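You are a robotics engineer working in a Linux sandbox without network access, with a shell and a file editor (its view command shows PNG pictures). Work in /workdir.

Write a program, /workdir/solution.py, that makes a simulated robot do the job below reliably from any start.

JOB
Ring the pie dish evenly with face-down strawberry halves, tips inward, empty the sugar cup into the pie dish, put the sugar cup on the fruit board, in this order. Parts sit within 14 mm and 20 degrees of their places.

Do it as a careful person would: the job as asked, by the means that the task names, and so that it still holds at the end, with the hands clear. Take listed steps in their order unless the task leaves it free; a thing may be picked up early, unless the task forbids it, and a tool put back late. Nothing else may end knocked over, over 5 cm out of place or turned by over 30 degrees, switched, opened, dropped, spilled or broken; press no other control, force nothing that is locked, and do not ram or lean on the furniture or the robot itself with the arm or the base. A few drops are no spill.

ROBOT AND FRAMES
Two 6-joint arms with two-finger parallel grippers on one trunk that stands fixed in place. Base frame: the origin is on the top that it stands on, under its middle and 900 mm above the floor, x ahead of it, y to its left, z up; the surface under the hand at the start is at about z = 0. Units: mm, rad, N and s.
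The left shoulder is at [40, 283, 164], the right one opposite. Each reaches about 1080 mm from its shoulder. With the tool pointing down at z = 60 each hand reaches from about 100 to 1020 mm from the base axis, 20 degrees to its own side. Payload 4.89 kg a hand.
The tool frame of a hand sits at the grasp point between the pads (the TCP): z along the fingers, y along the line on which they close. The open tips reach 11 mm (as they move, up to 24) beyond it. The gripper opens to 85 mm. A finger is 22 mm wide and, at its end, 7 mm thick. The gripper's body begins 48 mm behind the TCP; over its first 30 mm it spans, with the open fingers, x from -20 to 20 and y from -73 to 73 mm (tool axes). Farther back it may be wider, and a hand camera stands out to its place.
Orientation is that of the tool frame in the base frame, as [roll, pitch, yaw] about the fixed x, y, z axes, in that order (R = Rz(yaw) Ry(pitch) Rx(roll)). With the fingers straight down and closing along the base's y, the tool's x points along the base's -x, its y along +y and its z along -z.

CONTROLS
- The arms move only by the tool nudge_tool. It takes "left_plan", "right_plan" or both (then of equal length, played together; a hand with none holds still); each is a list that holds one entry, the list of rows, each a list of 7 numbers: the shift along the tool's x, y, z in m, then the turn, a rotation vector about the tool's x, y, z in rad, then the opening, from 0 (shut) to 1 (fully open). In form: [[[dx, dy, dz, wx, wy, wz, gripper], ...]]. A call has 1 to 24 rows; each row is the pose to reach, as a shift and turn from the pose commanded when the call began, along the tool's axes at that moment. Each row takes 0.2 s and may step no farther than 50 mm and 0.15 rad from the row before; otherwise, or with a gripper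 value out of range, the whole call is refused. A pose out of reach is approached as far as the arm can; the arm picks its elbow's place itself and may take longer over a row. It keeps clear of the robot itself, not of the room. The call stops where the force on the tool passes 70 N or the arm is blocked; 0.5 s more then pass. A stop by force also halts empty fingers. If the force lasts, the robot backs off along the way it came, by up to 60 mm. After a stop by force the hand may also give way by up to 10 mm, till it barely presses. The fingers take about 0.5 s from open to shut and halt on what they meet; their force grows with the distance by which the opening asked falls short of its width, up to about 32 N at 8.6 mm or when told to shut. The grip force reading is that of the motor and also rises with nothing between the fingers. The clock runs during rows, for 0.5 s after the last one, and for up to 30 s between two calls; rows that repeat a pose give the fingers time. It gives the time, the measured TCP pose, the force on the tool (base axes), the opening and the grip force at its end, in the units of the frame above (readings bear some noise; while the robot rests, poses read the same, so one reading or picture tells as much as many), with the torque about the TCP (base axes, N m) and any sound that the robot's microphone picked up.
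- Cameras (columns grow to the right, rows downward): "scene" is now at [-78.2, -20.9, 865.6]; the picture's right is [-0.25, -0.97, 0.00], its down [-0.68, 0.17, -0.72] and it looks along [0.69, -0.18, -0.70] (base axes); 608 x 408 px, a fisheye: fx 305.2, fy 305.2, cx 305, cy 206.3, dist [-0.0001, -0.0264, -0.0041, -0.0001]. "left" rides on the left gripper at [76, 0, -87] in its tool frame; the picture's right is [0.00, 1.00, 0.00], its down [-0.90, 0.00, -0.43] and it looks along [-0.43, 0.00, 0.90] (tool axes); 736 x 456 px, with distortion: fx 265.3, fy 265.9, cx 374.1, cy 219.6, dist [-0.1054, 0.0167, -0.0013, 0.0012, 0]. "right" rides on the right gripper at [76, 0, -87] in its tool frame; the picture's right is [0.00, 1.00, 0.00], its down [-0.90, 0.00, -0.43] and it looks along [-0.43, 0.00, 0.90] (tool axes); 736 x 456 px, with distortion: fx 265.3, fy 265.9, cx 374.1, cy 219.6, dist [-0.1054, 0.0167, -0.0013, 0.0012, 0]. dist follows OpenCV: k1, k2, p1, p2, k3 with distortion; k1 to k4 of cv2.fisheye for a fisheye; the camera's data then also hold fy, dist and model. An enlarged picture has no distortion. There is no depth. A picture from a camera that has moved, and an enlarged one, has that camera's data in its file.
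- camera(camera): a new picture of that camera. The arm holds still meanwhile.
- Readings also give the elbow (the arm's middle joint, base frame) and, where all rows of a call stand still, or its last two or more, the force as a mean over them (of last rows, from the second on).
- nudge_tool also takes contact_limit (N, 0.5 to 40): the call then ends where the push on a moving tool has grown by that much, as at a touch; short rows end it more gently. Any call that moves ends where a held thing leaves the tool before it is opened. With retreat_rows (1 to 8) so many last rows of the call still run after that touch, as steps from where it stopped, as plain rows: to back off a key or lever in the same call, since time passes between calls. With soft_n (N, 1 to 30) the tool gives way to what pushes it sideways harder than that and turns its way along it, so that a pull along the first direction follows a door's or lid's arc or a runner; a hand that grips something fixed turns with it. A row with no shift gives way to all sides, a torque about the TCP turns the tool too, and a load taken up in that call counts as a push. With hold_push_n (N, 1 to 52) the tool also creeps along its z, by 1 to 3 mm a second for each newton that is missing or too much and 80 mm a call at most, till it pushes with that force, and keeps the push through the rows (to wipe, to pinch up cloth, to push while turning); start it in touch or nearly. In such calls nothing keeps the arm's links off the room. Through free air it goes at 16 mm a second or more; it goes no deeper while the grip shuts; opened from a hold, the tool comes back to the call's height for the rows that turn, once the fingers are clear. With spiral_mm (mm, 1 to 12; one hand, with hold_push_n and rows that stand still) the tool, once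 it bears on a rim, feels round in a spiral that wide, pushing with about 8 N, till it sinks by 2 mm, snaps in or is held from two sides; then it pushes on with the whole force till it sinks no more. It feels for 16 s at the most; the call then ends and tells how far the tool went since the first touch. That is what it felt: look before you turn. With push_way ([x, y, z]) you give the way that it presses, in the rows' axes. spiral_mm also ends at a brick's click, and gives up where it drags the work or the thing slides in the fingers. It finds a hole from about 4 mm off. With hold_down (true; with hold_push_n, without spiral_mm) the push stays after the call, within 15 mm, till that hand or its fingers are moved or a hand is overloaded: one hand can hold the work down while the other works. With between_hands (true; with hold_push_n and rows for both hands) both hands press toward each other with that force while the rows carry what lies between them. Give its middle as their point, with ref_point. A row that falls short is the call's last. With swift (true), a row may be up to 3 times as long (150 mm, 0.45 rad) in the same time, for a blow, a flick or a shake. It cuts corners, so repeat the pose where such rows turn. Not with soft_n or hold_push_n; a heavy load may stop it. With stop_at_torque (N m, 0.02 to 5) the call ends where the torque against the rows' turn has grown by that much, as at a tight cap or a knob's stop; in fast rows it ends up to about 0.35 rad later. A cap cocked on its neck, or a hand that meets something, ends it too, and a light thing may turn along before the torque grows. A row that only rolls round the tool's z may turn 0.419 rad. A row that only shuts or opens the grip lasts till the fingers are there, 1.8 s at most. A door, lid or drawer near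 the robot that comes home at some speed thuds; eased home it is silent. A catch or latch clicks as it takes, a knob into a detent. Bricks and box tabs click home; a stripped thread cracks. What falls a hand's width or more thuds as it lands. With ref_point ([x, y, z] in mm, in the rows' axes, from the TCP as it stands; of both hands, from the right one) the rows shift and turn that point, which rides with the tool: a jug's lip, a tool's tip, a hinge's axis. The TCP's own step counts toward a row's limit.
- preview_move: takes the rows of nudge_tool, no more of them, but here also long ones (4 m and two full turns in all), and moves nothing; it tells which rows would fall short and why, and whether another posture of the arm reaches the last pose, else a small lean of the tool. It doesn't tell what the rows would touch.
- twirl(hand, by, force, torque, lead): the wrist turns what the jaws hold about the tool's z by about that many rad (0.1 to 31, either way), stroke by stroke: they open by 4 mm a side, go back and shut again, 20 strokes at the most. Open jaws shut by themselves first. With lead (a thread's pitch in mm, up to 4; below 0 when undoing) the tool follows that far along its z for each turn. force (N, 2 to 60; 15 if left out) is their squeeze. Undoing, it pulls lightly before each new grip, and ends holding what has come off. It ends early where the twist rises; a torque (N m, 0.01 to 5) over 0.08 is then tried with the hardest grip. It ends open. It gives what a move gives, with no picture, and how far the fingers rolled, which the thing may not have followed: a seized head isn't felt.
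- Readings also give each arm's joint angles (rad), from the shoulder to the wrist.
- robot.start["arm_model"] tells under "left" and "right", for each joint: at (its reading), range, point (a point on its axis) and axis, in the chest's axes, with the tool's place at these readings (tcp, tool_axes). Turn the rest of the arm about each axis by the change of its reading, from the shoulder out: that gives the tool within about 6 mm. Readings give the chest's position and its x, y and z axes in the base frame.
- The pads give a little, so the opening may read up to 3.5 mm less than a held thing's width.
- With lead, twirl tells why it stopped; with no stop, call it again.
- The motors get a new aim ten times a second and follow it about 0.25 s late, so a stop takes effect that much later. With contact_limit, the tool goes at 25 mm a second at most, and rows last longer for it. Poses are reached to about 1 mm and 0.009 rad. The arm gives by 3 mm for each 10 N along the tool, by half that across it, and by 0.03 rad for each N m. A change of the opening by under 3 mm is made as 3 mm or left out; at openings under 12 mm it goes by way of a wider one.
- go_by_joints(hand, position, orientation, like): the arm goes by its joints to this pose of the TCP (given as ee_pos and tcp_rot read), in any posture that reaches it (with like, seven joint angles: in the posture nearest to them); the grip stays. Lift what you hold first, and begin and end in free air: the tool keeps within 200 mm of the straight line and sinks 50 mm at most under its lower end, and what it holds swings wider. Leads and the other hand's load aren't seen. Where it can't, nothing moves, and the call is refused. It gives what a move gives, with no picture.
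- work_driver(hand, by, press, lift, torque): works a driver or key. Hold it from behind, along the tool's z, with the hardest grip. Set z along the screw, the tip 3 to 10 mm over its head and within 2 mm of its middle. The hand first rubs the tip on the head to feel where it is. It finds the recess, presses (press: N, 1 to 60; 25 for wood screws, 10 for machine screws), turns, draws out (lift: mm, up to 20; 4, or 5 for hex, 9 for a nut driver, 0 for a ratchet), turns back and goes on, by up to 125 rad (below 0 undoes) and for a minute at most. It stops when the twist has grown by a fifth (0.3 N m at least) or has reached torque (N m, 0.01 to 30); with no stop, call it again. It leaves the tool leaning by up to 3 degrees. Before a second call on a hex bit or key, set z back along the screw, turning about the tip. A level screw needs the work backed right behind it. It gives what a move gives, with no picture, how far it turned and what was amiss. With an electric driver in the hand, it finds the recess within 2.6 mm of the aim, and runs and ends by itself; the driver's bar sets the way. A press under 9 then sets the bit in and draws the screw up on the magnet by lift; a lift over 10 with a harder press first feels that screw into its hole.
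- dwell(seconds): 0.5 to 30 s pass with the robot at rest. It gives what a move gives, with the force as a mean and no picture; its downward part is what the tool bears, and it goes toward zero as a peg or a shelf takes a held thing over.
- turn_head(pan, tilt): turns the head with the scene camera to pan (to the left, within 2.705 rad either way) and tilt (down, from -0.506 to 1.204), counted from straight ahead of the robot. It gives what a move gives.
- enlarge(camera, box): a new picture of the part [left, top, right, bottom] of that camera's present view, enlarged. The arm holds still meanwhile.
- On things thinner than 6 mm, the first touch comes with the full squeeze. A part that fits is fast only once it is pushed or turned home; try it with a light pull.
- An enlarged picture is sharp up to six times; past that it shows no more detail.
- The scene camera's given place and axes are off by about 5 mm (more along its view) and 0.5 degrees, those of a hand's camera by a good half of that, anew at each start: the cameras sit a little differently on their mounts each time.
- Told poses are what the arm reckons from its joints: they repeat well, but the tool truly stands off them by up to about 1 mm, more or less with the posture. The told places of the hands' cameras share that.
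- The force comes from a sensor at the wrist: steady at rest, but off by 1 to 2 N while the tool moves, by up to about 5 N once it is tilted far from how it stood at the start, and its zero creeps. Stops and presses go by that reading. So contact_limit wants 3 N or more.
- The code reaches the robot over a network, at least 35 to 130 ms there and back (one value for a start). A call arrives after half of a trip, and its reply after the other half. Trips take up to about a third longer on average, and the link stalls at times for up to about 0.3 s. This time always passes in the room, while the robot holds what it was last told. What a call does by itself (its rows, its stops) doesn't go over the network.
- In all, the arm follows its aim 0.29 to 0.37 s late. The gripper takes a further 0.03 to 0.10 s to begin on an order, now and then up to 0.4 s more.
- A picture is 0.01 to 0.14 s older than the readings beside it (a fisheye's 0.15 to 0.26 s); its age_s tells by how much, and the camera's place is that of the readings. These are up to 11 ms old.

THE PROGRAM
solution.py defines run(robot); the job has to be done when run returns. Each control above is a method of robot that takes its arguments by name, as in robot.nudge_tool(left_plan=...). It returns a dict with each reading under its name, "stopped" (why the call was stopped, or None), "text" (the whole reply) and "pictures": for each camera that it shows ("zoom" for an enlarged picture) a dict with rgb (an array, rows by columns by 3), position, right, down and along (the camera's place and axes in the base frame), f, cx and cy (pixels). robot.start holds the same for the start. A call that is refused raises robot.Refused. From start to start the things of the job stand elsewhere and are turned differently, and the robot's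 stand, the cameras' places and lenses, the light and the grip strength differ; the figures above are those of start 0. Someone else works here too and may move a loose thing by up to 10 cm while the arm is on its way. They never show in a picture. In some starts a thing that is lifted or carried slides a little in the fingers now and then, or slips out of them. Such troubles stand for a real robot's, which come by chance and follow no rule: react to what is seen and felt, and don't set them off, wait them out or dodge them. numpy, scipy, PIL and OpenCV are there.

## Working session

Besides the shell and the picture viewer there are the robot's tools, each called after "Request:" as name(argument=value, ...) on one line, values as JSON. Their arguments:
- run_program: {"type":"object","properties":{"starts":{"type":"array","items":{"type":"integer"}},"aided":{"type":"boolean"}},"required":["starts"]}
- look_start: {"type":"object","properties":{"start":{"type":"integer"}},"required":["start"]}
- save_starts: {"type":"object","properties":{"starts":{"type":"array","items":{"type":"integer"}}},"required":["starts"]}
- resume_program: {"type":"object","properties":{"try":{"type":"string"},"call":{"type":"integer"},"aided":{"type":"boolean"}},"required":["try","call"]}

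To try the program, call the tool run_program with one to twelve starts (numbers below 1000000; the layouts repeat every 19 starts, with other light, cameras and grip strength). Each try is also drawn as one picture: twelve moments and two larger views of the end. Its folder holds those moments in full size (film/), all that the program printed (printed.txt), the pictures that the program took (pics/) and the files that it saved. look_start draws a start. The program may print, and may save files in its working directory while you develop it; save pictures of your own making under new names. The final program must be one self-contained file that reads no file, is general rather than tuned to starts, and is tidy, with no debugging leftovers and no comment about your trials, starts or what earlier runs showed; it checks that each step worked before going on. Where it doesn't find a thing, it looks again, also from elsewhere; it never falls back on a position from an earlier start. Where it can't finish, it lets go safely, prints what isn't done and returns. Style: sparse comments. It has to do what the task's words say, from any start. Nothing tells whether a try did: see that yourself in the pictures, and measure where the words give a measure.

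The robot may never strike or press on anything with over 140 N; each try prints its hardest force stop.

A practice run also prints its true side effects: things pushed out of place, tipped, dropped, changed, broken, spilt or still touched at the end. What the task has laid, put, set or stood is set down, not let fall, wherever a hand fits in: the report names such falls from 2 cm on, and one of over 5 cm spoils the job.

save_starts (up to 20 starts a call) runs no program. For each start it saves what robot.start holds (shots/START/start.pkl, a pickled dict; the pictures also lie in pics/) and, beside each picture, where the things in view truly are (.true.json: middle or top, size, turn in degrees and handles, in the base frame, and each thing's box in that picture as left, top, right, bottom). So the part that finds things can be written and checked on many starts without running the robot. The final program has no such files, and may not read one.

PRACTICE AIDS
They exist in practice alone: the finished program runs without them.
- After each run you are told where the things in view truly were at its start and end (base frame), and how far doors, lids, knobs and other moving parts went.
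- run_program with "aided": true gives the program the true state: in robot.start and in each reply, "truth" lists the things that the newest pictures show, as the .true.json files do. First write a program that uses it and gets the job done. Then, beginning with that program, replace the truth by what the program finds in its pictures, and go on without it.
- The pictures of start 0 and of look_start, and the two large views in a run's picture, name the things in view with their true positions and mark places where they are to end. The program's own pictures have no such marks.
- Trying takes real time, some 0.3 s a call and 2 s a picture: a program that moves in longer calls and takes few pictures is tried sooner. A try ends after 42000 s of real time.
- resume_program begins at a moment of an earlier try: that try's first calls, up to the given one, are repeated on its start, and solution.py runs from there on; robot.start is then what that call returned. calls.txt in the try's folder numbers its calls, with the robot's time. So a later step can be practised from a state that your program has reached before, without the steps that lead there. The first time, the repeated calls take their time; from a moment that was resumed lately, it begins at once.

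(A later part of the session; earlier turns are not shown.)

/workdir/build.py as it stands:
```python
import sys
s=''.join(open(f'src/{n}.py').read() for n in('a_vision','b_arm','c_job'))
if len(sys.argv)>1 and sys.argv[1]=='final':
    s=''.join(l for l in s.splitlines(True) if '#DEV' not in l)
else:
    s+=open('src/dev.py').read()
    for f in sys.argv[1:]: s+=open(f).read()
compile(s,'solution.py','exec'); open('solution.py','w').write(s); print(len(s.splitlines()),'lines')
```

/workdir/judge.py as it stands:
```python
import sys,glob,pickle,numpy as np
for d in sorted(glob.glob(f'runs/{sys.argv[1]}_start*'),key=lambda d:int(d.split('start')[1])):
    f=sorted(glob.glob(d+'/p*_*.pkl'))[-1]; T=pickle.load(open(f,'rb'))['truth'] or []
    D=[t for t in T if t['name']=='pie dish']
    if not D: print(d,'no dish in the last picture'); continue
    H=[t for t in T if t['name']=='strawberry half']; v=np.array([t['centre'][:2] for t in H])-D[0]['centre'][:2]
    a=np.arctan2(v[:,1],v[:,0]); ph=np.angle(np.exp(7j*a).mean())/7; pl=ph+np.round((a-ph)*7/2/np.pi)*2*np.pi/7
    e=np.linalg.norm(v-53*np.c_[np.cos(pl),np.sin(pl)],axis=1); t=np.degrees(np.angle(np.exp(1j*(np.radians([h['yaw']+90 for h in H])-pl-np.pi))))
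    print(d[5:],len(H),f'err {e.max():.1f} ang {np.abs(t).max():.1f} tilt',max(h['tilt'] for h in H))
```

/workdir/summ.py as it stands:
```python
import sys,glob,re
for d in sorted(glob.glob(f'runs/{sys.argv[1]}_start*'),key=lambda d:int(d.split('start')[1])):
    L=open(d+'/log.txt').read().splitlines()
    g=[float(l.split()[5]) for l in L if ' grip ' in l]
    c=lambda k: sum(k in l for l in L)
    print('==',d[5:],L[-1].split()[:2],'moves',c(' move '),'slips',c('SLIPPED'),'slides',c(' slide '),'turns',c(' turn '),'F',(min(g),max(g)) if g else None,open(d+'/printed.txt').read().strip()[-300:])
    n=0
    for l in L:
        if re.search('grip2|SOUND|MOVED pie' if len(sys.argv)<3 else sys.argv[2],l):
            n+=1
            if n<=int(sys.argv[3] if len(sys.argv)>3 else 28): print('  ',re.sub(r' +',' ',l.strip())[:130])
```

Request:
run_program(starts=[13,9,6,110,4], aided=true)

```text
start 13: the program ran to its end; ended at 488 s after 320 calls; force stops 0; side effects: none; picture: runs/051_start13/film.png
truly, at the start (base frame, mm): pie dish middle [667.0, -147.0, 20.0], turned 4.0 degrees; strawberry half middle [706.0, 141.0, 21.0], turned 106.0 degrees; strawberry half middle [720.0, 201.0, 21.0], turned -103.0 degrees; strawberry half middle [708.0, 263.0, 21.0], turned 82.0 degrees; strawberry half middle [710.0, 330.0, 21.0], turned 63.0 degrees; strawberry half middle [639.0, 173.0, 21.0], turned -63.0 degrees; strawberry half middle [628.0, 238.0, 21.0], turned 74.0 degrees; strawberry half middle [642.0, 299.0, 21.0], turned -65.0 degrees; sugar cup middle [607.0, -356.0, 17.0], turned 125.0 degrees; fruit board middle [674.0, 235.0, 6.0], turned 89.0 degrees; strawberry slice middle [385.0, -148.0, 70.0], turned -155.0 degrees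; strawberry slice middle [394.0, -134.0, 60.0], turned 86.0 degrees; strawberry slice middle [387.0, -131.0, 55.0], turned 4.0 degrees; strawberry slice middle [372.0, -155.0, 60.0], turned 126.0 degrees; strawberry slice middle [393.0, -156.0, 48.0], turned -38.0 degrees; strawberry slice middle [383.0, -173.0, 54.0], turned -47.0 degrees
truly, at the end (base frame, mm): pie dish middle [667.0, -147.0, 20.0], turned 4.0 degrees; strawberry half middle [711.0, -174.0, 14.0], turned 56.0 degrees; strawberry half middle [638.0, -103.0, 14.0], turned -149.0 degrees; strawberry half middle [683.0, -97.0, 14.0], turned 163.0 degrees; strawberry half middle [674.0, -198.0, 14.0], turned 9.0 degrees; strawberry half middle [615.0, -142.0, 14.0], turned -95.0 degrees; strawberry half middle [716.0, -128.0, 14.0], turned 113.0 degrees; strawberry half middle [630.0, -184.0, 14.0], turned -43.0 degrees; sugar cup middle [607.0, -356.0, 17.0], turned 125.0 degrees; fruit board middle [674.0, 235.0, 6.0], turned 89.0 degrees; scraps tub lid middle [649.0, 550.0, 135.0], turned to -0.0 degrees (shut 0.0, open 108.0); sugar dish middle [435.0, -535.0, 23.0], turned -90.0 degrees; scraps tub middle [650.0, 550.0, 64.0], turned -90.0 degrees; tea towel middle [345.0, 552.0, 3.0], its own corners [[178.0, 666.0, 1.0], [180.0, 661.0, 3.0], [187.0, 662.0, 4.0], [191.0, 662.0, 6.0]], 27% lying open; teaspoon middle [265.0, -550.0, 7.0], turned -15.0 degrees; kitchen scale tare button middle [564.0, -665.0, 19.0], slid to -0.0 (shut 0.0, open 2.0)
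truly, parts that move: scraps tub lid turns from 0 (shut) to 108 (open) degrees: -0 at the start, -0 to -0 on the way, -0 at the end; kitchen scale tare button slides from 0 (shut) to 2 (open) mm: -0 at the start, -0 to -0 on the way, -0 at the end; scraps tub handle turns from -138 (shut) to 138 (open) degrees: -138 at the start, -138 to -138 on the way, -138 at the end; clamshell lid turns from 0 (shut) to 180 (open) degrees: 180 at the start, 180 to 180 on the way, 180 at the end

start 9: the program ran to its end; ended at 604 s after 393 calls; force stops 0; side effects: none; picture: runs/051_start9/film.png
truly, at the start (base frame, mm): pie dish middle [668.0, -72.0, 20.0], turned -89.0 degrees; strawberry half middle [660.0, 108.0, 21.0], turned 86.0 degrees; strawberry half middle [694.0, 159.0, 21.0], turned -123.0 degrees; strawberry half middle [704.0, 222.0, 21.0], turned 62.0 degrees; strawberry half middle [729.0, 283.0, 21.0], turned 43.0 degrees; strawberry half middle [608.0, 160.0, 21.0], turned -83.0 degrees; strawberry half middle [620.0, 225.0, 21.0], turned 54.0 degrees; strawberry half middle [654.0, 278.0, 21.0], turned -85.0 degrees; sugar cup middle [624.0, -265.0, 17.0], turned -41.0 degrees; fruit board middle [662.0, 206.0, 6.0], turned 69.0 degrees; strawberry slice middle [394.0, 66.0, 60.0], turned 86.0 degrees; sugar dish middle [435.0, -335.0, 23.0], turned -90.0 degrees; strawberry slice middle [385.0, 52.0, 70.0], turned -155.0 degrees; tablespoon middle [405.0, 154.0, 28.0], turned -178.0 degrees; strawberry top middle [459.0, 331.0, 21.0], turned -116.0 degrees; strawberry slice middle [387.0, 68.0, 55.0], turned 4.0 degrees
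truly, at the end (base frame, mm): pie dish middle [668.0, -72.0, 20.0], turned -89.0 degrees; strawberry half middle [709.0, -40.0, 14.0], turned 130.0 degrees; strawberry half middle [667.0, -19.0, 14.0], turned 180.0 degrees; strawberry half middle [720.0, -84.0, 14.0], turned 78.0 degrees; strawberry half middle [646.0, -119.0, 14.0], turned -23.0 degrees; strawberry half middle [619.0, -84.0, 14.0], turned -75.0 degrees; strawberry half middle [690.0, -118.0, 14.0], turned 29.0 degrees; strawberry half middle [626.0, -37.0, 14.0], turned -129.0 degrees; sugar cup middle [624.0, -265.0, 17.0], turned -41.0 degrees; fruit board middle [662.0, 206.0, 6.0], turned 69.0 degrees; strawberry middle [442.0, 503.0, 14.0], turned -71.0 degrees; strawberry middle [390.0, 495.0, 14.0], turned -74.0 degrees; strawberry middle [448.0, 456.0, 15.0], turned 76.0 degrees; strawberry clamshell middle [395.0, 471.0, 19.0], turned -81.0 degrees; strawberry middle [404.0, 450.0, 15.0], turned -106.0 degrees; strawberry middle [339.0, 483.0, 15.0], turned 131.0 degrees
truly, parts that move: kitchen scale tare button slides from 0 (shut) to 2 (open) mm: -0 at the start, -0 to -0 on the way, -0 at the end; clamshell lid turns from 0 (shut) to 180 (open) degrees: 180 at the start, 180 to 180 on the way, 180 at the end

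start 6: the program ran to its end; ended at 649 s after 401 calls; force stops 0; side effects: none; picture: runs/051_start6/film.png
truly, at the start (base frame, mm): pie dish middle [658.0, -254.0, 20.0], turned -74.0 degrees; strawberry half middle [687.0, -55.0, 21.0], turned 108.0 degrees; strawberry half middle [700.0, 5.0, 21.0], turned -102.0 degrees; strawberry half middle [686.0, 67.0, 21.0], turned 84.0 degrees; strawberry half middle [686.0, 134.0, 21.0], turned 65.0 degrees; strawberry half middle [620.0, -26.0, 21.0], turned -62.0 degrees; strawberry half middle [606.0, 39.0, 21.0], turned 76.0 degrees; strawberry half middle [619.0, 101.0, 21.0], turned -63.0 degrees; sugar cup middle [634.0, -477.0, 17.0], turned -141.0 degrees; fruit board middle [653.0, 38.0, 6.0], turned 90.0 degrees; strawberry slice middle [385.0, -148.0, 70.0], turned -155.0 degrees; strawberry slice middle [383.0, -173.0, 54.0], turned -47.0 degrees; strawberry slice middle [366.0, -178.0, 55.0], turned -32.0 degrees; strawberry slice middle [372.0, -155.0, 60.0], turned 126.0 degrees; strawberry slice middle [394.0, -134.0, 60.0], turned 86.0 degrees; strawberry slice middle [393.0, -156.0, 48.0], turned -38.0 degrees
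truly, at the end (base frame, mm): pie dish middle [658.0, -254.0, 20.0], turned -74.0 degrees; strawberry half middle [681.0, -205.0, 14.0], turned 154.0 degrees; strawberry half middle [634.0, -207.0, 14.0], turned -155.0 degrees; strawberry half middle [657.0, -307.0, 14.0], turned 0.0 degrees; strawberry half middle [700.0, -287.0, 14.0], turned 52.0 degrees; strawberry half middle [616.0, -286.0, 14.0], turned -52.0 degrees; strawberry half middle [710.0, -243.0, 14.0], turned 104.0 degrees; strawberry half middle [605.0, -242.0, 14.0], turned -105.0 degrees; sugar cup middle [634.0, -477.0, 17.0], turned -141.0 degrees; fruit board middle [653.0, 38.0, 6.0], turned 90.0 degrees; scraps tub lid middle [649.0, 550.0, 135.0], turned to -0.0 degrees (shut 0.0, open 108.0); sugar dish middle [435.0, -535.0, 23.0], turned -90.0 degrees; scraps tub middle [650.0, 550.0, 64.0], turned -90.0 degrees; tea towel middle [345.0, 552.0, 3.0], its own corners [[178.0, 666.0, 1.0], [180.0, 661.0, 3.0], [187.0, 662.0, 4.0], [192.0, 662.0, 6.0]], 27% lying open; teaspoon middle [265.0, -550.0, 7.0], turned -15.0 degrees; kitchen scale tare button middle [564.0, -665.0, 19.0], slid to -0.0 (shut 0.0, open 2.0)
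truly, parts that move: scraps tub lid turns from 0 (shut) to 108 (open) degrees: -0 at the start, -0 to -0 on the way, -0 at the end; kitchen scale tare button slides from 0 (shut) to 2 (open) mm: -0 at the start, -0 to -0 on the way, -0 at the end; clamshell lid turns from 0 (shut) to 180 (open) degrees: 180 at the start, 180 to 180 on the way, 180 at the end; scraps tub handle turns from -138 (shut) to 138 (open) degrees: -138 at the start, -138 to -138 on the way, -138 at the end

start 110: the program ran to its end; ended at 399 s after 260 calls; force stops 0; side effects: none; picture: runs/051_start110/film.png
truly, at the start (base frame, mm): pie dish middle [643.0, -218.0, 20.0], turned -95.0 degrees; strawberry half middle [733.0, -26.0, 21.0], turned 117.0 degrees; strawberry half middle [735.0, 36.0, 21.0], turned -92.0 degrees; strawberry half middle [711.0, 94.0, 21.0], turned 94.0 degrees; strawberry half middle [700.0, 160.0, 21.0], turned 75.0 degrees; strawberry half middle [662.0, -8.0, 21.0], turned -52.0 degrees; strawberry half middle [637.0, 53.0, 21.0], turned 85.0 degrees; strawberry half middle [639.0, 116.0, 21.0], turned -53.0 degrees; sugar cup middle [684.0, -388.0, 17.0], turned -163.0 degrees; fruit board middle [684.0, 60.0, 6.0], turned 100.0 degrees; strawberry top middle [459.0, 181.0, 21.0], turned -116.0 degrees; strawberry top middle [484.0, 181.0, 13.0], turned -98.0 degrees; strawberry top middle [446.0, 209.0, 10.0], turned -96.0 degrees; strawberry top middle [473.0, 237.0, 10.0], turned -101.0 degrees; strawberry top middle [421.0, 179.0, 11.0], turned -111.0 degrees; clamshell lid middle [415.0, 196.0, 13.0], turned to 180.0 degrees (shut 0.0, open 180.0)
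truly, at the end (base frame, mm): pie dish middle [643.0, -218.0, 20.0], turned -95.0 degrees; strawberry half middle [678.0, -182.0, 14.0], turned 135.0 degrees; strawberry half middle [625.0, -269.0, 14.0], turned -17.0 degrees; strawberry half middle [635.0, -165.0, 14.0], turned -171.0 degrees; strawberry half middle [671.0, -262.0, 14.0], turned 33.0 degrees; strawberry half middle [596.0, -191.0, 14.0], turned -122.0 degrees; strawberry half middle [694.0, -224.0, 14.0], turned 83.0 degrees; strawberry half middle [592.0, -237.0, 14.0], turned -70.0 degrees; sugar cup middle [684.0, -388.0, 17.0], turned -163.0 degrees; fruit board middle [684.0, 60.0, 6.0], turned 100.0 degrees; scraps tub lid middle [649.0, 600.0, 135.0], turned to -0.0 degrees (shut 0.0, open 108.0); sugar dish middle [435.0, -485.0, 23.0], turned -90.0 degrees; kitchen scale tare button middle [564.0, -615.0, 19.0], slid to -0.0 (shut 0.0, open 2.0); scraps tub middle [650.0, 600.0, 64.0], turned -90.0 degrees; strawberry middle [442.0, 353.0, 14.0], turned -71.0 degrees; tea towel middle [345.0, 602.0, 3.0], its own corners [[178.0, 716.0, 1.0], [180.0, 711.0, 3.0], [187.0, 712.0, 4.0], [192.0, 712.0, 6.0]], 27% lying open
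truly, parts that move: clamshell lid turns from 0 (shut) to 180 (open) degrees: 180 at the start, 180 to 180 on the way, 180 at the end; scraps tub lid turns from 0 (shut) to 108 (open) degrees: -0 at the start, -0 to -0 on the way, -0 at the end; kitchen scale tare button slides from 0 (shut) to 2 (open) mm: -0 at the start, -0 to -0 on the way, -0 at the end

start 4: the program ran to its end; ended at 483 s after 342 calls; force stops 0; side effects: none; picture: runs/051_start4/film.png
truly, at the start (base frame, mm): pie dish middle [656.0, -333.0, 20.0], turned 87.0 degrees; strawberry half middle [707.0, -126.0, 21.0], turned 119.0 degrees; strawberry half middle [707.0, -65.0, 21.0], turned -90.0 degrees; strawberry half middle [681.0, -7.0, 21.0], turned 95.0 degrees; strawberry half middle [668.0, 58.0, 21.0], turned 77.0 degrees; strawberry half middle [635.0, -111.0, 21.0], turned -50.0 degrees; strawberry half middle [609.0, -50.0, 21.0], turned 87.0 degrees; strawberry half middle [609.0, 12.0, 21.0], turned -51.0 degrees; sugar cup middle [631.0, -503.0, 17.0], turned 151.0 degrees; fruit board middle [655.0, -43.0, 6.0], turned 102.0 degrees; strawberry top middle [459.0, 81.0, 21.0], turned -116.0 degrees; strawberry top middle [484.0, 81.0, 13.0], turned -98.0 degrees; strawberry top middle [473.0, 137.0, 10.0], turned -101.0 degrees; strawberry top middle [446.0, 109.0, 10.0], turned -96.0 degrees; strawberry top middle [421.0, 79.0, 11.0], turned -111.0 degrees; clamshell lid middle [415.0, 96.0, 13.0], turned to 180.0 degrees (shut 0.0, open 180.0)
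truly, at the end (base frame, mm): pie dish middle [656.0, -333.0, 20.0], turned 87.0 degrees; strawberry half middle [603.0, -323.0, 14.0], turned -101.0 degrees; strawberry half middle [632.0, -286.0, 14.0], turned -155.0 degrees; strawberry half middle [677.0, -286.0, 14.0], turned 156.0 degrees; strawberry half middle [698.0, -365.0, 14.0], turned 51.0 degrees; strawberry half middle [657.0, -387.0, 14.0], turned 2.0 degrees; strawberry half middle [705.0, -320.0, 14.0], turned 105.0 degrees; strawberry half middle [615.0, -367.0, 14.0], turned -49.0 degrees; sugar cup middle [631.0, -503.0, 17.0], turned 151.0 degrees; fruit board middle [655.0, -43.0, 6.0], turned 102.0 degrees; scraps tub lid middle [649.0, 500.0, 135.0], turned to -0.0 degrees (shut 0.0, open 108.0); sugar dish middle [435.0, -585.0, 23.0], turned -90.0 degrees; scraps tub middle [650.0, 500.0, 64.0], turned -90.0 degrees; tea towel middle [345.0, 502.0, 3.0], its own corners [[178.0, 616.0, 1.0], [180.0, 611.0, 3.0], [187.0, 612.0, 4.0], [192.0, 612.0, 6.0]], 27% lying open; teaspoon middle [265.0, -600.0, 7.0], turned -15.0 degrees; scraps tub handle middle [698.0, 499.0, 47.0], turned to -138.0 degrees (shut -138.0, open 138.0)
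truly, parts that move: clamshell lid turns from 0 (shut) to 180 (open) degrees: 180 at the start, 180 to 180 on the way, 180 at the end; scraps tub lid turns from 0 (shut) to 108 (open) degrees: -0 at the start, -0 to -0 on the way, -0 at the end; scraps tub handle turns from -138 (shut) to 138 (open) degrees: -138 at the start, -138 to -138 on the way, -138 at the end
```

```bash
cd /workdir && cp final_v1.py solution.py && python3 judge.py 051 && python3 summ.py 051 "NOGRIP|turn|replan|not seen|SOUND|MOVED| up$|left the tool|blocked|Error" 30
```

```text
051_start4 7 err 2.3 ang 2.2 tilt 0
051_start6 7 err 1.4 ang 2.0 tilt 0
051_start9 7 err 2.7 ang 3.2 tilt 0
051_start13 7 err 1.5 ang 2.9 tilt 0
051_start110 7 err 2.8 ang 1.7 tilt 0
== 051_start4 ['480.3', 'c341'] moves 11 slips 3 slides 3 turns 1 F (1.2, 2.4) 
   249.4 c185 p42 move right [ 762.5 -222.1] -> [654. -55.2] flip 3.1 up
   287.2 c212 p48 turn right [653.7 -54.6]
   320.1 c227 p49 turned -0.6 1.1
== 051_start6 ['643.0', 'c400'] moves 12 slips 3 slides 2 turns 2 F (1.1, 1.8) 
   294.5 c197 p46 move right [ 715. -121.4] -> [652.5 -23.3] flip 0 up
   385.9 c256 p55 turn left [652.6 -23.8]
   420.5 c272 p56 turned 0 1.0
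   472.0 c305 p63 slide [ 652.2 -109.4] -> [ 547.8 -127.8] cost -2.4 gap 53 h 3.5 up
   501.6 c320 p67 slide [ 563.3 -116. ] -> [ 563.3 -136. ] cost -4.5 gap 53 h 3.5 up
   527.8 c334 p71 move right [ 559.8 -134.7] -> [688.5 -35.3] flip 0 up
   575.2 c362 p75 turn left [688.7 -34.2]
   604.7 c374 p76 turned 0.1 1.0
== 051_start9 ['599.4', 'c392'] moves 12 slips 3 slides 4 turns 1 F (0.9, 2.2) 
   282.2 c195 p42 not seen [729.5 284.1]
   323.3 c227 p51 move left [587.6 53.2] -> [661. 123.5] flip 0 up
   374.2 c262 p59 turn left [660.2 122.9]
   416.4 c283 p60 turned -0.2 1.2
== 051_start13 ['483.6', 'c319'] moves 11 slips 3 slides 1 turns 1 F (0.9, 2.3) 
   306.9 c206 p44 move left [705.9 30.4] -> [662.6 150.9] flip 0 up
   357.8 c241 p52 turn left [662.7 150. ]
   384.4 c254 p53 turned -0.7 0.9
== 051_start110 ['395.9', 'c259'] moves 11 slips 3 slides 1 turns 0 F (1.1, 1.8) 
   359.4 c233 p46 not seen [700.4 160.3]
```

```bash
cd /workdir && python3 build.py final && cmp solution.py final_v1.py && echo same && grep -nE "\blog\(|check\(|tag\(|DEV|truth|open\(|pickle|imwrite|print\(" solution.py; ls runs | tail -2
```

```text
1252 lines
same
237:    grey = np.log(image.mean(-1) + 8)
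270:            grey = np.log(image.mean(-1) + 8)
279:    grey = np.log(view.plan(grid, z)[0].mean(-1) + 8)
302:    pale = np.log(image[..., :2].min(-1) + 8)
1246:        print(f"Not done: {'; '.join(name for name, _ in to_do)} ({reason})")
051_start6
051_start9
```

Request:
run_program(starts=[211,212,213,214,215,216,217,218,219,220])

```text
start 211: the program ran to its end; ended at 345 s after 218 calls; force stops 0; side effects: none; picture: runs/052_start211/film.png
truly, at the start (base frame, mm): pie dish middle [670.0, -65.0, 20.0], turned 147.0 degrees; strawberry half middle [623.0, 346.0, 21.0], turned -70.0 degrees; strawberry half middle [613.0, 285.0, 21.0], turned 81.0 degrees; strawberry half middle [630.0, 224.0, 21.0], turned -94.0 degrees; strawberry half middle [632.0, 158.0, 21.0], turned -113.0 degrees; strawberry half middle [692.0, 319.0, 21.0], turned 121.0 degrees; strawberry half middle [708.0, 255.0, 21.0], turned -102.0 degrees; strawberry half middle [698.0, 193.0, 21.0], turned 119.0 degrees; sugar cup middle [629.0, -306.0, 17.0], turned 166.0 degrees; fruit board middle [661.0, 255.0, 6.0], turned -87.0 degrees; strawberry slice middle [385.0, -48.0, 70.0], turned -155.0 degrees; strawberry slice middle [394.0, -34.0, 60.0], turned 86.0 degrees; strawberry slice middle [383.0, -73.0, 54.0], turned -47.0 degrees; strawberry slice middle [372.0, -55.0, 60.0], turned 126.0 degrees; strawberry slice middle [393.0, -56.0, 48.0], turned -38.0 degrees; strawberry slice middle [366.0, -78.0, 55.0], turned -32.0 degrees
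truly, at the end (base frame, mm): pie dish middle [670.0, -65.0, 20.0], turned 147.0 degrees; strawberry half middle [671.0, -117.0, 14.0], turned -1.0 degrees; strawberry half middle [712.0, -98.0, 14.0], turned 49.0 degrees; strawberry half middle [631.0, -98.0, 14.0], turned -51.0 degrees; strawberry half middle [648.0, -18.0, 14.0], turned -155.0 degrees; strawberry half middle [722.0, -54.0, 14.0], turned 103.0 degrees; strawberry half middle [619.0, -54.0, 14.0], turned -104.0 degrees; strawberry half middle [695.0, -17.0, 14.0], turned 153.0 degrees; sugar cup middle [661.0, 257.0, 29.0], turned -179.0 degrees; fruit board middle [661.0, 255.0, 6.0], turned -87.0 degrees; sugar dish middle [435.0, -435.0, 23.0], turned -90.0 degrees; scraps tub lid middle [649.0, 650.0, 135.0], turned to -0.0 degrees (shut 0.0, open 108.0); strawberry middle [442.0, 403.0, 14.0], turned -71.0 degrees; kitchen scale tare button middle [564.0, -565.0, 19.0], slid to -0.0 (shut 0.0, open 2.0); strawberry middle [390.0, 395.0, 14.0], turned -74.0 degrees; strawberry clamshell middle [395.0, 371.0, 19.0], turned -81.0 degrees
truly, parts that move: scraps tub lid turns from 0 (shut) to 108 (open) degrees: -0 at the start, -0 to -0 on the way, -0 at the end; kitchen scale tare button slides from 0 (shut) to 2 (open) mm: -0 at the start, -0 to -0 on the way, -0 at the end; clamshell lid turns from 0 (shut) to 180 (open) degrees: 180 at the start, 180 to 180 on the way, 180 at the end

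start 212: the program ran to its end; ended at 357 s after 221 calls; force stops 0; side effects: none; picture: runs/052_start212/film.png
truly, at the start (base frame, mm): pie dish middle [691.0, -140.0, 20.0], turned -119.0 degrees; strawberry half middle [594.0, 267.0, 21.0], turned -64.0 degrees; strawberry half middle [591.0, 205.0, 21.0], turned 87.0 degrees; strawberry half middle [614.0, 146.0, 21.0], turned -87.0 degrees; strawberry half middle [623.0, 81.0, 21.0], turned -106.0 degrees; strawberry half middle [665.0, 248.0, 21.0], turned 127.0 degrees; strawberry half middle [688.0, 186.0, 21.0], turned -96.0 degrees; strawberry half middle [685.0, 123.0, 21.0], turned 126.0 degrees; sugar cup middle [676.0, -336.0, 17.0], turned -175.0 degrees; fruit board middle [642.0, 180.0, 6.0], turned -81.0 degrees; strawberry middle [448.0, 306.0, 15.0], turned 76.0 degrees; strawberry top middle [473.0, 237.0, 10.0], turned -101.0 degrees; strawberry middle [442.0, 353.0, 14.0], turned -71.0 degrees; strawberry top middle [484.0, 181.0, 13.0], turned -98.0 degrees; strawberry top middle [459.0, 181.0, 21.0], turned -116.0 degrees; strawberry top middle [446.0, 209.0, 10.0], turned -96.0 degrees
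truly, at the end (base frame, mm): pie dish middle [691.0, -140.0, 20.0], turned -119.0 degrees; strawberry half middle [659.0, -181.0, 14.0], turned -39.0 degrees; strawberry half middle [738.0, -162.0, 14.0], turned 63.0 degrees; strawberry half middle [703.0, -191.0, 14.0], turned 15.0 degrees; strawberry half middle [656.0, -98.0, 14.0], turned -141.0 degrees; strawberry half middle [703.0, -88.0, 14.0], turned 170.0 degrees; strawberry half middle [637.0, -140.0, 14.0], turned -90.0 degrees; strawberry half middle [737.0, -118.0, 14.0], turned 118.0 degrees; sugar cup middle [643.0, 180.0, 29.0], turned -160.0 degrees; fruit board middle [642.0, 180.0, 6.0], turned -81.0 degrees; scraps tub lid middle [649.0, 600.0, 135.0], turned to -0.0 degrees (shut 0.0, open 108.0); sugar dish middle [435.0, -485.0, 23.0], turned -90.0 degrees; strawberry middle [442.0, 353.0, 14.0], turned -71.0 degrees; kitchen scale tare button middle [564.0, -615.0, 19.0], slid to -0.0 (shut 0.0, open 2.0); scraps tub middle [650.0, 600.0, 64.0], turned -90.0 degrees; tea towel middle [345.0, 602.0, 3.0], its own corners [[178.0, 716.0, 1.0], [180.0, 711.0, 3.0], [187.0, 712.0, 4.0], [192.0, 712.0, 6.0]], 27% lying open
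truly, parts that move: clamshell lid turns from 0 (shut) to 180 (open) degrees: 180 at the start, 180 to 180 on the way, 180 at the end; scraps tub lid turns from 0 (shut) to 108 (open) degrees: -0 at the start, -0 to -0 on the way, -0 at the end; kitchen scale tare button slides from 0 (shut) to 2 (open) mm: -0 at the start, -0 to -0 on the way, -0 at the end

start 213: the program ran to its end; ended at 345 s after 219 calls; force stops 0; side effects: none; picture: runs/052_start213/film.png
truly, at the start (base frame, mm): pie dish middle [656.0, -333.0, 20.0], turned 87.0 degrees; strawberry half middle [707.0, -126.0, 21.0], turned 119.0 degrees; strawberry half middle [707.0, -65.0, 21.0], turned -90.0 degrees; strawberry half middle [681.0, -7.0, 21.0], turned 95.0 degrees; strawberry half middle [668.0, 58.0, 21.0], turned 77.0 degrees; strawberry half middle [635.0, -111.0, 21.0], turned -50.0 degrees; strawberry half middle [609.0, -50.0, 21.0], turned 87.0 degrees; strawberry half middle [609.0, 12.0, 21.0], turned -51.0 degrees; sugar cup middle [631.0, -503.0, 17.0], turned 151.0 degrees; fruit board middle [655.0, -43.0, 6.0], turned 102.0 degrees; strawberry top middle [459.0, 81.0, 21.0], turned -116.0 degrees; strawberry top middle [484.0, 81.0, 13.0], turned -98.0 degrees; strawberry top middle [446.0, 109.0, 10.0], turned -96.0 degrees; strawberry top middle [421.0, 79.0, 11.0], turned -111.0 degrees; strawberry top middle [473.0, 137.0, 10.0], turned -101.0 degrees; clamshell lid middle [415.0, 96.0, 13.0], turned to 180.0 degrees (shut 0.0, open 180.0)
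truly, at the end (base frame, mm): pie dish middle [656.0, -333.0, 20.0], turned 87.0 degrees; strawberry half middle [688.0, -293.0, 14.0], turned 143.0 degrees; strawberry half middle [608.0, -311.0, 14.0], turned -110.0 degrees; strawberry half middle [645.0, -281.0, 14.0], turned -167.0 degrees; strawberry half middle [689.0, -374.0, 14.0], turned 37.0 degrees; strawberry half middle [644.0, -384.0, 14.0], turned -10.0 degrees; strawberry half middle [707.0, -334.0, 14.0], turned 90.0 degrees; strawberry half middle [607.0, -356.0, 14.0], turned -64.0 degrees; sugar cup middle [655.0, -40.0, 29.0], turned 144.0 degrees; fruit board middle [655.0, -43.0, 6.0], turned 102.0 degrees; scraps tub lid middle [649.0, 500.0, 135.0], turned to -0.0 degrees (shut 0.0, open 108.0); sugar dish middle [435.0, -585.0, 23.0], turned -90.0 degrees; scraps tub middle [650.0, 500.0, 64.0], turned -90.0 degrees; tea towel middle [345.0, 502.0, 3.0], its own corners [[178.0, 616.0, 1.0], [180.0, 611.0, 3.0], [187.0, 612.0, 4.0], [192.0, 612.0, 6.0]], 27% lying open; teaspoon middle [265.0, -600.0, 7.0], turned -15.0 degrees; scraps tub handle middle [698.0, 499.0, 47.0], turned to -138.0 degrees (shut -138.0, open 138.0)
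truly, parts that move: clamshell lid turns from 0 (shut) to 180 (open) degrees: 180 at the start, 180 to 180 on the way, 180 at the end; scraps tub lid turns from 0 (shut) to 108 (open) degrees: -0 at the start, -0 to -0 on the way, -0 at the end; scraps tub handle turns from -138 (shut) to 138 (open) degrees: -138 at the start, -138 to -138 on the way, -138 at the end

start 214: the program ran to its end; ended at 354 s after 219 calls; force stops 0; side effects: none; picture: runs/052_start214/film.png
truly, at the start (base frame, mm): pie dish middle [634.0, -135.0, 20.0], turned -57.0 degrees; strawberry half middle [678.0, 95.0, 21.0], turned 114.0 degrees; strawberry half middle [685.0, 156.0, 21.0], turned -96.0 degrees; strawberry half middle [664.0, 216.0, 21.0], turned 90.0 degrees; strawberry half middle [658.0, 282.0, 21.0], turned 71.0 degrees; strawberry half middle [608.0, 117.0, 21.0], turned -56.0 degrees; strawberry half middle [588.0, 180.0, 21.0], turned 81.0 degrees; strawberry half middle [594.0, 243.0, 21.0], turned -57.0 degrees; sugar cup middle [551.0, -323.0, 17.0], turned 100.0 degrees; fruit board middle [635.0, 183.0, 6.0], turned 96.0 degrees; strawberry top middle [409.0, 281.0, 21.0], turned -116.0 degrees; kitchen scale middle [600.0, -460.0, 9.0], turned -90.0 degrees; strawberry top middle [434.0, 281.0, 13.0], turned -98.0 degrees; strawberry top middle [396.0, 309.0, 10.0], turned -96.0 degrees; strawberry top middle [423.0, 337.0, 10.0], turned -101.0 degrees; sugar dish middle [385.0, -385.0, 23.0], turned -90.0 degrees
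truly, at the end (base frame, mm): pie dish middle [634.0, -135.0, 20.0], turned -57.0 degrees; strawberry half middle [672.0, -98.0, 14.0], turned 135.0 degrees; strawberry half middle [589.0, -107.0, 14.0], turned -121.0 degrees; strawberry half middle [628.0, -82.0, 14.0], turned -173.0 degrees; strawberry half middle [663.0, -179.0, 14.0], turned 34.0 degrees; strawberry half middle [618.0, -184.0, 14.0], turned -17.0 degrees; strawberry half middle [685.0, -139.0, 14.0], turned 85.0 degrees; strawberry half middle [584.0, -153.0, 14.0], turned -71.0 degrees; sugar cup middle [633.0, 186.0, 29.0], turned 116.0 degrees; fruit board middle [635.0, 183.0, 6.0], turned 96.0 degrees; scraps tub lid middle [599.0, 700.0, 135.0], turned to -0.0 degrees (shut 0.0, open 108.0); kitchen scale tare button middle [514.0, -515.0, 19.0], slid to -0.0 (shut 0.0, open 2.0); strawberry middle [398.0, 406.0, 15.0], turned 76.0 degrees; strawberry clamshell middle [345.0, 421.0, 19.0], turned -81.0 degrees; sugar dish middle [385.0, -385.0, 23.0], turned -90.0 degrees; strawberry middle [354.0, 400.0, 15.0], turned -106.0 degrees
truly, parts that move: kitchen scale tare button slides from 0 (shut) to 2 (open) mm: -0 at the start, -0 to -0 on the way, -0 at the end; scraps tub lid turns from 0 (shut) to 108 (open) degrees: -0 at the start, -0 to -0 on the way, -0 at the end; clamshell lid turns from 0 (shut) to 180 (open) degrees: 180 at the start, 180 to 180 on the way, 180 at the end

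start 215: the program ran to its end; ended at 370 s after 224 calls; force stops 0; side effects: none; picture: runs/052_start215/film.png
truly, at the start (base frame, mm): pie dish middle [659.0, -254.0, 20.0], turned -74.0 degrees; strawberry half middle [687.0, -55.0, 21.0], turned 108.0 degrees; strawberry half middle [700.0, 5.0, 21.0], turned -102.0 degrees; strawberry half middle [686.0, 67.0, 21.0], turned 84.0 degrees; strawberry half middle [686.0, 134.0, 21.0], turned 65.0 degrees; strawberry half middle [620.0, -25.0, 21.0], turned -62.0 degrees; strawberry half middle [606.0, 39.0, 21.0], turned 76.0 degrees; strawberry half middle [619.0, 101.0, 21.0], turned -63.0 degrees; sugar cup middle [635.0, -477.0, 17.0], turned -141.0 degrees; fruit board middle [653.0, 38.0, 6.0], turned 90.0 degrees; strawberry top middle [459.0, 131.0, 21.0], turned -116.0 degrees; strawberry slice middle [385.0, -148.0, 70.0], turned -155.0 degrees; strawberry slice middle [366.0, -178.0, 55.0], turned -32.0 degrees; strawberry slice middle [383.0, -173.0, 54.0], turned -47.0 degrees; strawberry top middle [421.0, 129.0, 11.0], turned -111.0 degrees; strawberry slice middle [346.0, -180.0, 58.0], turned 11.0 degrees
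truly, at the end (base frame, mm): pie dish middle [659.0, -254.0, 20.0], turned -74.0 degrees; strawberry half middle [701.0, -220.0, 14.0], turned 130.0 degrees; strawberry half middle [618.0, -220.0, 14.0], turned -128.0 degrees; strawberry half middle [659.0, -201.0, 14.0], turned -179.0 degrees; strawberry half middle [680.0, -301.0, 14.0], turned 24.0 degrees; strawberry half middle [635.0, -302.0, 14.0], turned -26.0 degrees; strawberry half middle [710.0, -266.0, 14.0], turned 78.0 degrees; strawberry half middle [607.0, -266.0, 14.0], turned -78.0 degrees; sugar cup middle [654.0, 37.0, 29.0], turned -141.0 degrees; fruit board middle [653.0, 38.0, 6.0], turned 90.0 degrees; scraps tub lid middle [649.0, 550.0, 135.0], turned to -0.0 degrees (shut 0.0, open 108.0); sugar dish middle [435.0, -535.0, 23.0], turned -90.0 degrees; scraps tub middle [650.0, 550.0, 64.0], turned -90.0 degrees; tea towel middle [345.0, 552.0, 3.0], its own corners [[178.0, 666.0, 1.0], [180.0, 661.0, 3.0], [187.0, 662.0, 4.0], [191.0, 662.0, 6.0]], 27% lying open; teaspoon middle [265.0, -550.0, 7.0], turned -15.0 degrees; kitchen scale tare button middle [564.0, -665.0, 19.0], slid to -0.0 (shut 0.0, open 2.0)
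truly, parts that move: scraps tub lid turns from 0 (shut) to 108 (open) degrees: -0 at the start, -0 to -0 on the way, -0 at the end; scraps tub handle turns from -138 (shut) to 138 (open) degrees: -138 at the start, -138 to -138 on the way, -138 at the end; kitchen scale tare button slides from 0 (shut) to 2 (open) mm: -0 at the start, -0 to -0 on the way, -0 at the end; clamshell lid turns from 0 (shut) to 180 (open) degrees: 180 at the start, 180 to 180 on the way, 180 at the end

start 216: the program ran to its end; ended at 359 s after 213 calls; force stops 0; side effects: none; picture: runs/052_start216/film.png
truly, at the start (base frame, mm): pie dish middle [645.0, -116.0, 20.0], turned 24.0 degrees; strawberry half middle [631.0, 168.0, 21.0], turned 98.0 degrees; strawberry half middle [653.0, 226.0, 21.0], turned -111.0 degrees; strawberry half middle [650.0, 289.0, 21.0], turned 75.0 degrees; strawberry half middle [660.0, 354.0, 21.0], turned 56.0 degrees; strawberry half middle [569.0, 208.0, 21.0], turned -71.0 degrees; strawberry half middle [567.0, 274.0, 21.0], turned 66.0 degrees; strawberry half middle [589.0, 333.0, 21.0], turned -72.0 degrees; sugar cup middle [555.0, -313.0, 17.0], turned -112.0 degrees; fruit board middle [612.0, 265.0, 6.0], turned 81.0 degrees; strawberry top middle [409.0, 281.0, 21.0], turned -116.0 degrees; strawberry top middle [434.0, 281.0, 13.0], turned -98.0 degrees; strawberry top middle [396.0, 309.0, 10.0], turned -96.0 degrees; strawberry top middle [423.0, 337.0, 10.0], turned -101.0 degrees; strawberry top middle [371.0, 279.0, 11.0], turned -111.0 degrees; clamshell lid middle [365.0, 296.0, 13.0], turned to 180.0 degrees (shut 0.0, open 180.0)
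truly, at the end (base frame, mm): pie dish middle [645.0, -116.0, 20.0], turned 24.0 degrees; strawberry half middle [658.0, -65.0, 14.0], turned 167.0 degrees; strawberry half middle [613.0, -74.0, 14.0], turned -142.0 degrees; strawberry half middle [693.0, -95.0, 14.0], turned 118.0 degrees; strawberry half middle [657.0, -166.0, 14.0], turned 12.0 degrees; strawberry half middle [593.0, -116.0, 14.0], turned -86.0 degrees; strawberry half middle [692.0, -141.0, 14.0], turned 63.0 degrees; strawberry half middle [612.0, -157.0, 14.0], turned -37.0 degrees; sugar cup middle [610.0, 267.0, 29.0], turned -97.0 degrees; fruit board middle [612.0, 265.0, 6.0], turned 81.0 degrees; scraps tub lid middle [599.0, 700.0, 135.0], turned to -0.0 degrees (shut 0.0, open 108.0); kitchen scale tare button middle [514.0, -515.0, 19.0], slid to -0.0 (shut 0.0, open 2.0); strawberry middle [392.0, 453.0, 14.0], turned -71.0 degrees; strawberry middle [398.0, 406.0, 15.0], turned 76.0 degrees; strawberry middle [340.0, 445.0, 14.0], turned -74.0 degrees; strawberry clamshell middle [345.0, 421.0, 19.0], turned -81.0 degrees
truly, parts that move: clamshell lid turns from 0 (shut) to 180 (open) degrees: 180 at the start, 180 to 180 on the way, 180 at the end; kitchen scale tare button slides from 0 (shut) to 2 (open) mm: -0 at the start, -0 to -0 on the way, -0 at the end; scraps tub lid turns from 0 (shut) to 108 (open) degrees: -0 at the start, -0 to -0 on the way, -0 at the end

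start 217: the program ran to its end; ended at 348 s after 221 calls; force stops 0; side effects: none; picture: runs/052_start217/film.png
truly, at the start (base frame, mm): pie dish middle [663.0, -99.0, 20.0], turned 84.0 degrees; strawberry half middle [670.0, 89.0, 21.0], turned 84.0 degrees; strawberry half middle [706.0, 139.0, 21.0], turned -125.0 degrees; strawberry half middle [718.0, 202.0, 21.0], turned 60.0 degrees; strawberry half middle [745.0, 262.0, 21.0], turned 41.0 degrees; strawberry half middle [621.0, 143.0, 21.0], turned -85.0 degrees; strawberry half middle [634.0, 208.0, 21.0], turned 52.0 degrees; strawberry half middle [670.0, 259.0, 21.0], turned -87.0 degrees; sugar cup middle [623.0, -281.0, 17.0], turned -47.0 degrees; fruit board middle [676.0, 188.0, 6.0], turned 67.0 degrees; strawberry middle [447.0, 356.0, 15.0], turned 76.0 degrees; strawberry top middle [473.0, 288.0, 10.0], turned -101.0 degrees; strawberry top middle [459.0, 231.0, 21.0], turned -116.0 degrees; strawberry top middle [484.0, 231.0, 13.0], turned -98.0 degrees; strawberry top middle [446.0, 260.0, 10.0], turned -96.0 degrees; strawberry middle [442.0, 403.0, 14.0], turned -71.0 degrees
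truly, at the end (base frame, mm): pie dish middle [663.0, -99.0, 20.0], turned 84.0 degrees; strawberry half middle [686.0, -51.0, 14.0], turned 154.0 degrees; strawberry half middle [640.0, -52.0, 14.0], turned -155.0 degrees; strawberry half middle [714.0, -87.0, 14.0], turned 103.0 degrees; strawberry half middle [664.0, -151.0, 14.0], turned 1.0 degrees; strawberry half middle [622.0, -131.0, 14.0], turned -49.0 degrees; strawberry half middle [704.0, -131.0, 14.0], turned 52.0 degrees; strawberry half middle [611.0, -87.0, 14.0], turned -103.0 degrees; sugar cup middle [676.0, 191.0, 29.0], turned -32.0 degrees; fruit board middle [676.0, 188.0, 6.0], turned 67.0 degrees; scraps tub lid middle [649.0, 650.0, 135.0], turned to -0.0 degrees (shut 0.0, open 108.0); sugar dish middle [435.0, -435.0, 23.0], turned -90.0 degrees; strawberry middle [442.0, 403.0, 14.0], turned -71.0 degrees; strawberry middle [390.0, 395.0, 14.0], turned -74.0 degrees; kitchen scale tare button middle [564.0, -565.0, 19.0], slid to -0.0 (shut 0.0, open 2.0); strawberry clamshell middle [395.0, 371.0, 19.0], turned -81.0 degrees
truly, parts that move: scraps tub lid turns from 0 (shut) to 108 (open) degrees: -0 at the start, -0 to -0 on the way, -0 at the end; kitchen scale tare button slides from 0 (shut) to 2 (open) mm: -0 at the start, -0 to -0 on the way, -0 at the end; clamshell lid turns from 0 (shut) to 180 (open) degrees: 180 at the start, 180 to 180 on the way, 180 at the end

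start 218: the program ran to its end; ended at 361 s after 222 calls; force stops 0; side effects: none; picture: runs/052_start218/film.png
truly, at the start (base frame, mm): pie dish middle [668.0, -72.0, 20.0], turned -89.0 degrees; strawberry half middle [660.0, 108.0, 21.0], turned 86.0 degrees; strawberry half middle [694.0, 159.0, 21.0], turned -123.0 degrees; strawberry half middle [704.0, 222.0, 21.0], turned 62.0 degrees; strawberry half middle [729.0, 283.0, 21.0], turned 43.0 degrees; strawberry half middle [608.0, 160.0, 21.0], turned -83.0 degrees; strawberry half middle [620.0, 225.0, 21.0], turned 54.0 degrees; strawberry half middle [654.0, 278.0, 21.0], turned -85.0 degrees; sugar cup middle [624.0, -265.0, 17.0], turned -41.0 degrees; fruit board middle [662.0, 206.0, 6.0], turned 69.0 degrees; strawberry top middle [484.0, 331.0, 13.0], turned -98.0 degrees; strawberry top middle [459.0, 331.0, 21.0], turned -116.0 degrees; strawberry top middle [473.0, 387.0, 10.0], turned -101.0 degrees; strawberry top middle [446.0, 359.0, 10.0], turned -96.0 degrees; strawberry top middle [421.0, 329.0, 11.0], turned -111.0 degrees; clamshell lid middle [415.0, 346.0, 13.0], turned to 180.0 degrees (shut 0.0, open 180.0)
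truly, at the end (base frame, mm): pie dish middle [668.0, -72.0, 20.0], turned -89.0 degrees; strawberry half middle [691.0, -27.0, 14.0], turned 154.0 degrees; strawberry half middle [645.0, -26.0, 14.0], turned -156.0 degrees; strawberry half middle [720.0, -61.0, 14.0], turned 103.0 degrees; strawberry half middle [668.0, -124.0, 14.0], turned -2.0 degrees; strawberry half middle [627.0, -106.0, 14.0], turned -51.0 degrees; strawberry half middle [708.0, -105.0, 14.0], turned 51.0 degrees; strawberry half middle [616.0, -60.0, 14.0], turned -104.0 degrees; sugar cup middle [662.0, 206.0, 29.0], turned -25.0 degrees; fruit board middle [662.0, 206.0, 6.0], turned 69.0 degrees; strawberry middle [442.0, 503.0, 14.0], turned -71.0 degrees; strawberry middle [390.0, 495.0, 14.0], turned -74.0 degrees; strawberry middle [448.0, 456.0, 15.0], turned 76.0 degrees; strawberry clamshell middle [395.0, 471.0, 19.0], turned -81.0 degrees; strawberry middle [404.0, 450.0, 15.0], turned -106.0 degrees; strawberry middle [348.0, 444.0, 15.0], turned -95.0 degrees
truly, parts that move: clamshell lid turns from 0 (shut) to 180 (open) degrees: 180 at the start, 180 to 180 on the way, 180 at the end; kitchen scale tare button slides from 0 (shut) to 2 (open) mm: -0 at the start, -0 to -0 on the way, -0 at the end

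start 219: the program ran to its end; ended at 339 s after 214 calls; force stops 0; side effects: none; picture: runs/052_start219/film.png
truly, at the start (base frame, mm): pie dish middle [675.0, -209.0, 20.0], turned -95.0 degrees; strawberry half middle [683.0, -23.0, 21.0], turned 104.0 degrees; strawberry half middle [699.0, 37.0, 21.0], turned -105.0 degrees; strawberry half middle [689.0, 99.0, 21.0], turned 81.0 degrees; strawberry half middle [693.0, 166.0, 21.0], turned 62.0 degrees; strawberry half middle [617.0, 11.0, 21.0], turned -65.0 degrees; strawberry half middle [608.0, 76.0, 21.0], turned 72.0 degrees; strawberry half middle [624.0, 137.0, 21.0], turned -66.0 degrees; sugar cup middle [657.0, -377.0, 17.0], turned 128.0 degrees; fruit board middle [654.0, 72.0, 6.0], turned 87.0 degrees; strawberry top middle [459.0, 231.0, 21.0], turned -116.0 degrees; strawberry top middle [484.0, 231.0, 13.0], turned -98.0 degrees; strawberry top middle [446.0, 259.0, 10.0], turned -96.0 degrees; strawberry top middle [421.0, 229.0, 11.0], turned -111.0 degrees; strawberry top middle [473.0, 287.0, 10.0], turned -101.0 degrees; clamshell lid middle [415.0, 246.0, 13.0], turned to 180.0 degrees (shut 0.0, open 180.0)
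truly, at the end (base frame, mm): pie dish middle [675.0, -209.0, 20.0], turned -95.0 degrees; strawberry half middle [725.0, -193.0, 14.0], turned 112.0 degrees; strawberry half middle [647.0, -162.0, 14.0], turned -151.0 degrees; strawberry half middle [692.0, -158.0, 14.0], turned 160.0 degrees; strawberry half middle [681.0, -262.0, 14.0], turned 6.0 degrees; strawberry half middle [637.0, -245.0, 14.0], turned -46.0 degrees; strawberry half middle [719.0, -239.0, 14.0], turned 57.0 degrees; strawberry half middle [624.0, -203.0, 14.0], turned -97.0 degrees; sugar cup middle [653.0, 71.0, 29.0], turned 127.0 degrees; fruit board middle [654.0, 72.0, 6.0], turned 87.0 degrees; scraps tub lid middle [649.0, 650.0, 135.0], turned to -0.0 degrees (shut 0.0, open 108.0); sugar dish middle [435.0, -435.0, 23.0], turned -90.0 degrees; strawberry middle [442.0, 403.0, 14.0], turned -71.0 degrees; strawberry middle [390.0, 395.0, 14.0], turned -74.0 degrees; kitchen scale tare button middle [564.0, -565.0, 19.0], slid to -0.0 (shut 0.0, open 2.0); strawberry clamshell middle [395.0, 371.0, 19.0], turned -81.0 degrees
truly, parts that move: clamshell lid turns from 0 (shut) to 180 (open) degrees: 180 at the start, 180 to 180 on the way, 180 at the end; scraps tub lid turns from 0 (shut) to 108 (open) degrees: -0 at the start, -0 to -0 on the way, -0 at the end; kitchen scale tare button slides from 0 (shut) to 2 (open) mm: -0 at the start, -0 to -0 on the way, -0 at the end

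start 220: the program ran to its end; ended at 348 s after 219 calls; force stops 0; side effects: none; picture: runs/052_start220/film.png
truly, at the start (base frame, mm): pie dish middle [675.0, -81.0, 20.0], turned 88.0 degrees; strawberry half middle [667.0, 91.0, 21.0], turned 91.0 degrees; strawberry half middle [696.0, 145.0, 21.0], turned -118.0 degrees; strawberry half middle [700.0, 208.0, 21.0], turned 68.0 degrees; strawberry half middle [719.0, 272.0, 21.0], turned 49.0 degrees; strawberry half middle [611.0, 138.0, 21.0], turned -78.0 degrees; strawberry half middle [616.0, 204.0, 21.0], turned 59.0 degrees; strawberry half middle [645.0, 259.0, 21.0], turned -79.0 degrees; sugar cup middle [550.0, -236.0, 17.0], turned 117.0 degrees; fruit board middle [660.0, 189.0, 6.0], turned 74.0 degrees; strawberry slice middle [385.0, 52.0, 70.0], turned -155.0 degrees; strawberry slice middle [383.0, 27.0, 54.0], turned -47.0 degrees; sugar dish middle [435.0, -335.0, 23.0], turned -90.0 degrees; strawberry slice middle [366.0, 22.0, 55.0], turned -32.0 degrees; strawberry slice middle [372.0, 45.0, 60.0], turned 126.0 degrees; strawberry slice middle [393.0, 44.0, 48.0], turned -38.0 degrees
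truly, at the end (base frame, mm): pie dish middle [675.0, -81.0, 20.0], turned 88.0 degrees; strawberry half middle [687.0, -30.0, 14.0], turned 168.0 degrees; strawberry half middle [642.0, -40.0, 14.0], turned -142.0 degrees; strawberry half middle [723.0, -59.0, 14.0], turned 118.0 degrees; strawberry half middle [686.0, -134.0, 14.0], turned 13.0 degrees; strawberry half middle [623.0, -81.0, 14.0], turned -86.0 degrees; strawberry half middle [722.0, -104.0, 14.0], turned 64.0 degrees; strawberry half middle [643.0, -122.0, 14.0], turned -39.0 degrees; sugar cup middle [660.0, 190.0, 29.0], turned 133.0 degrees; fruit board middle [660.0, 189.0, 6.0], turned 74.0 degrees; strawberry middle [442.0, 503.0, 14.0], turned -71.0 degrees; strawberry middle [390.0, 495.0, 14.0], turned -74.0 degrees; strawberry middle [447.0, 456.0, 15.0], turned 76.0 degrees; strawberry clamshell middle [395.0, 471.0, 19.0], turned -81.0 degrees; strawberry middle [404.0, 450.0, 15.0], turned -106.0 degrees; strawberry middle [339.0, 483.0, 15.0], turned 131.0 degrees
truly, parts that move: kitchen scale tare button slides from 0 (shut) to 2 (open) mm: -0 at the start, -0 to -0 on the way, -0 at the end; clamshell lid turns from 0 (shut) to 180 (open) degrees: 180 at the start, 180 to 180 on the way, 180 at the end
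```

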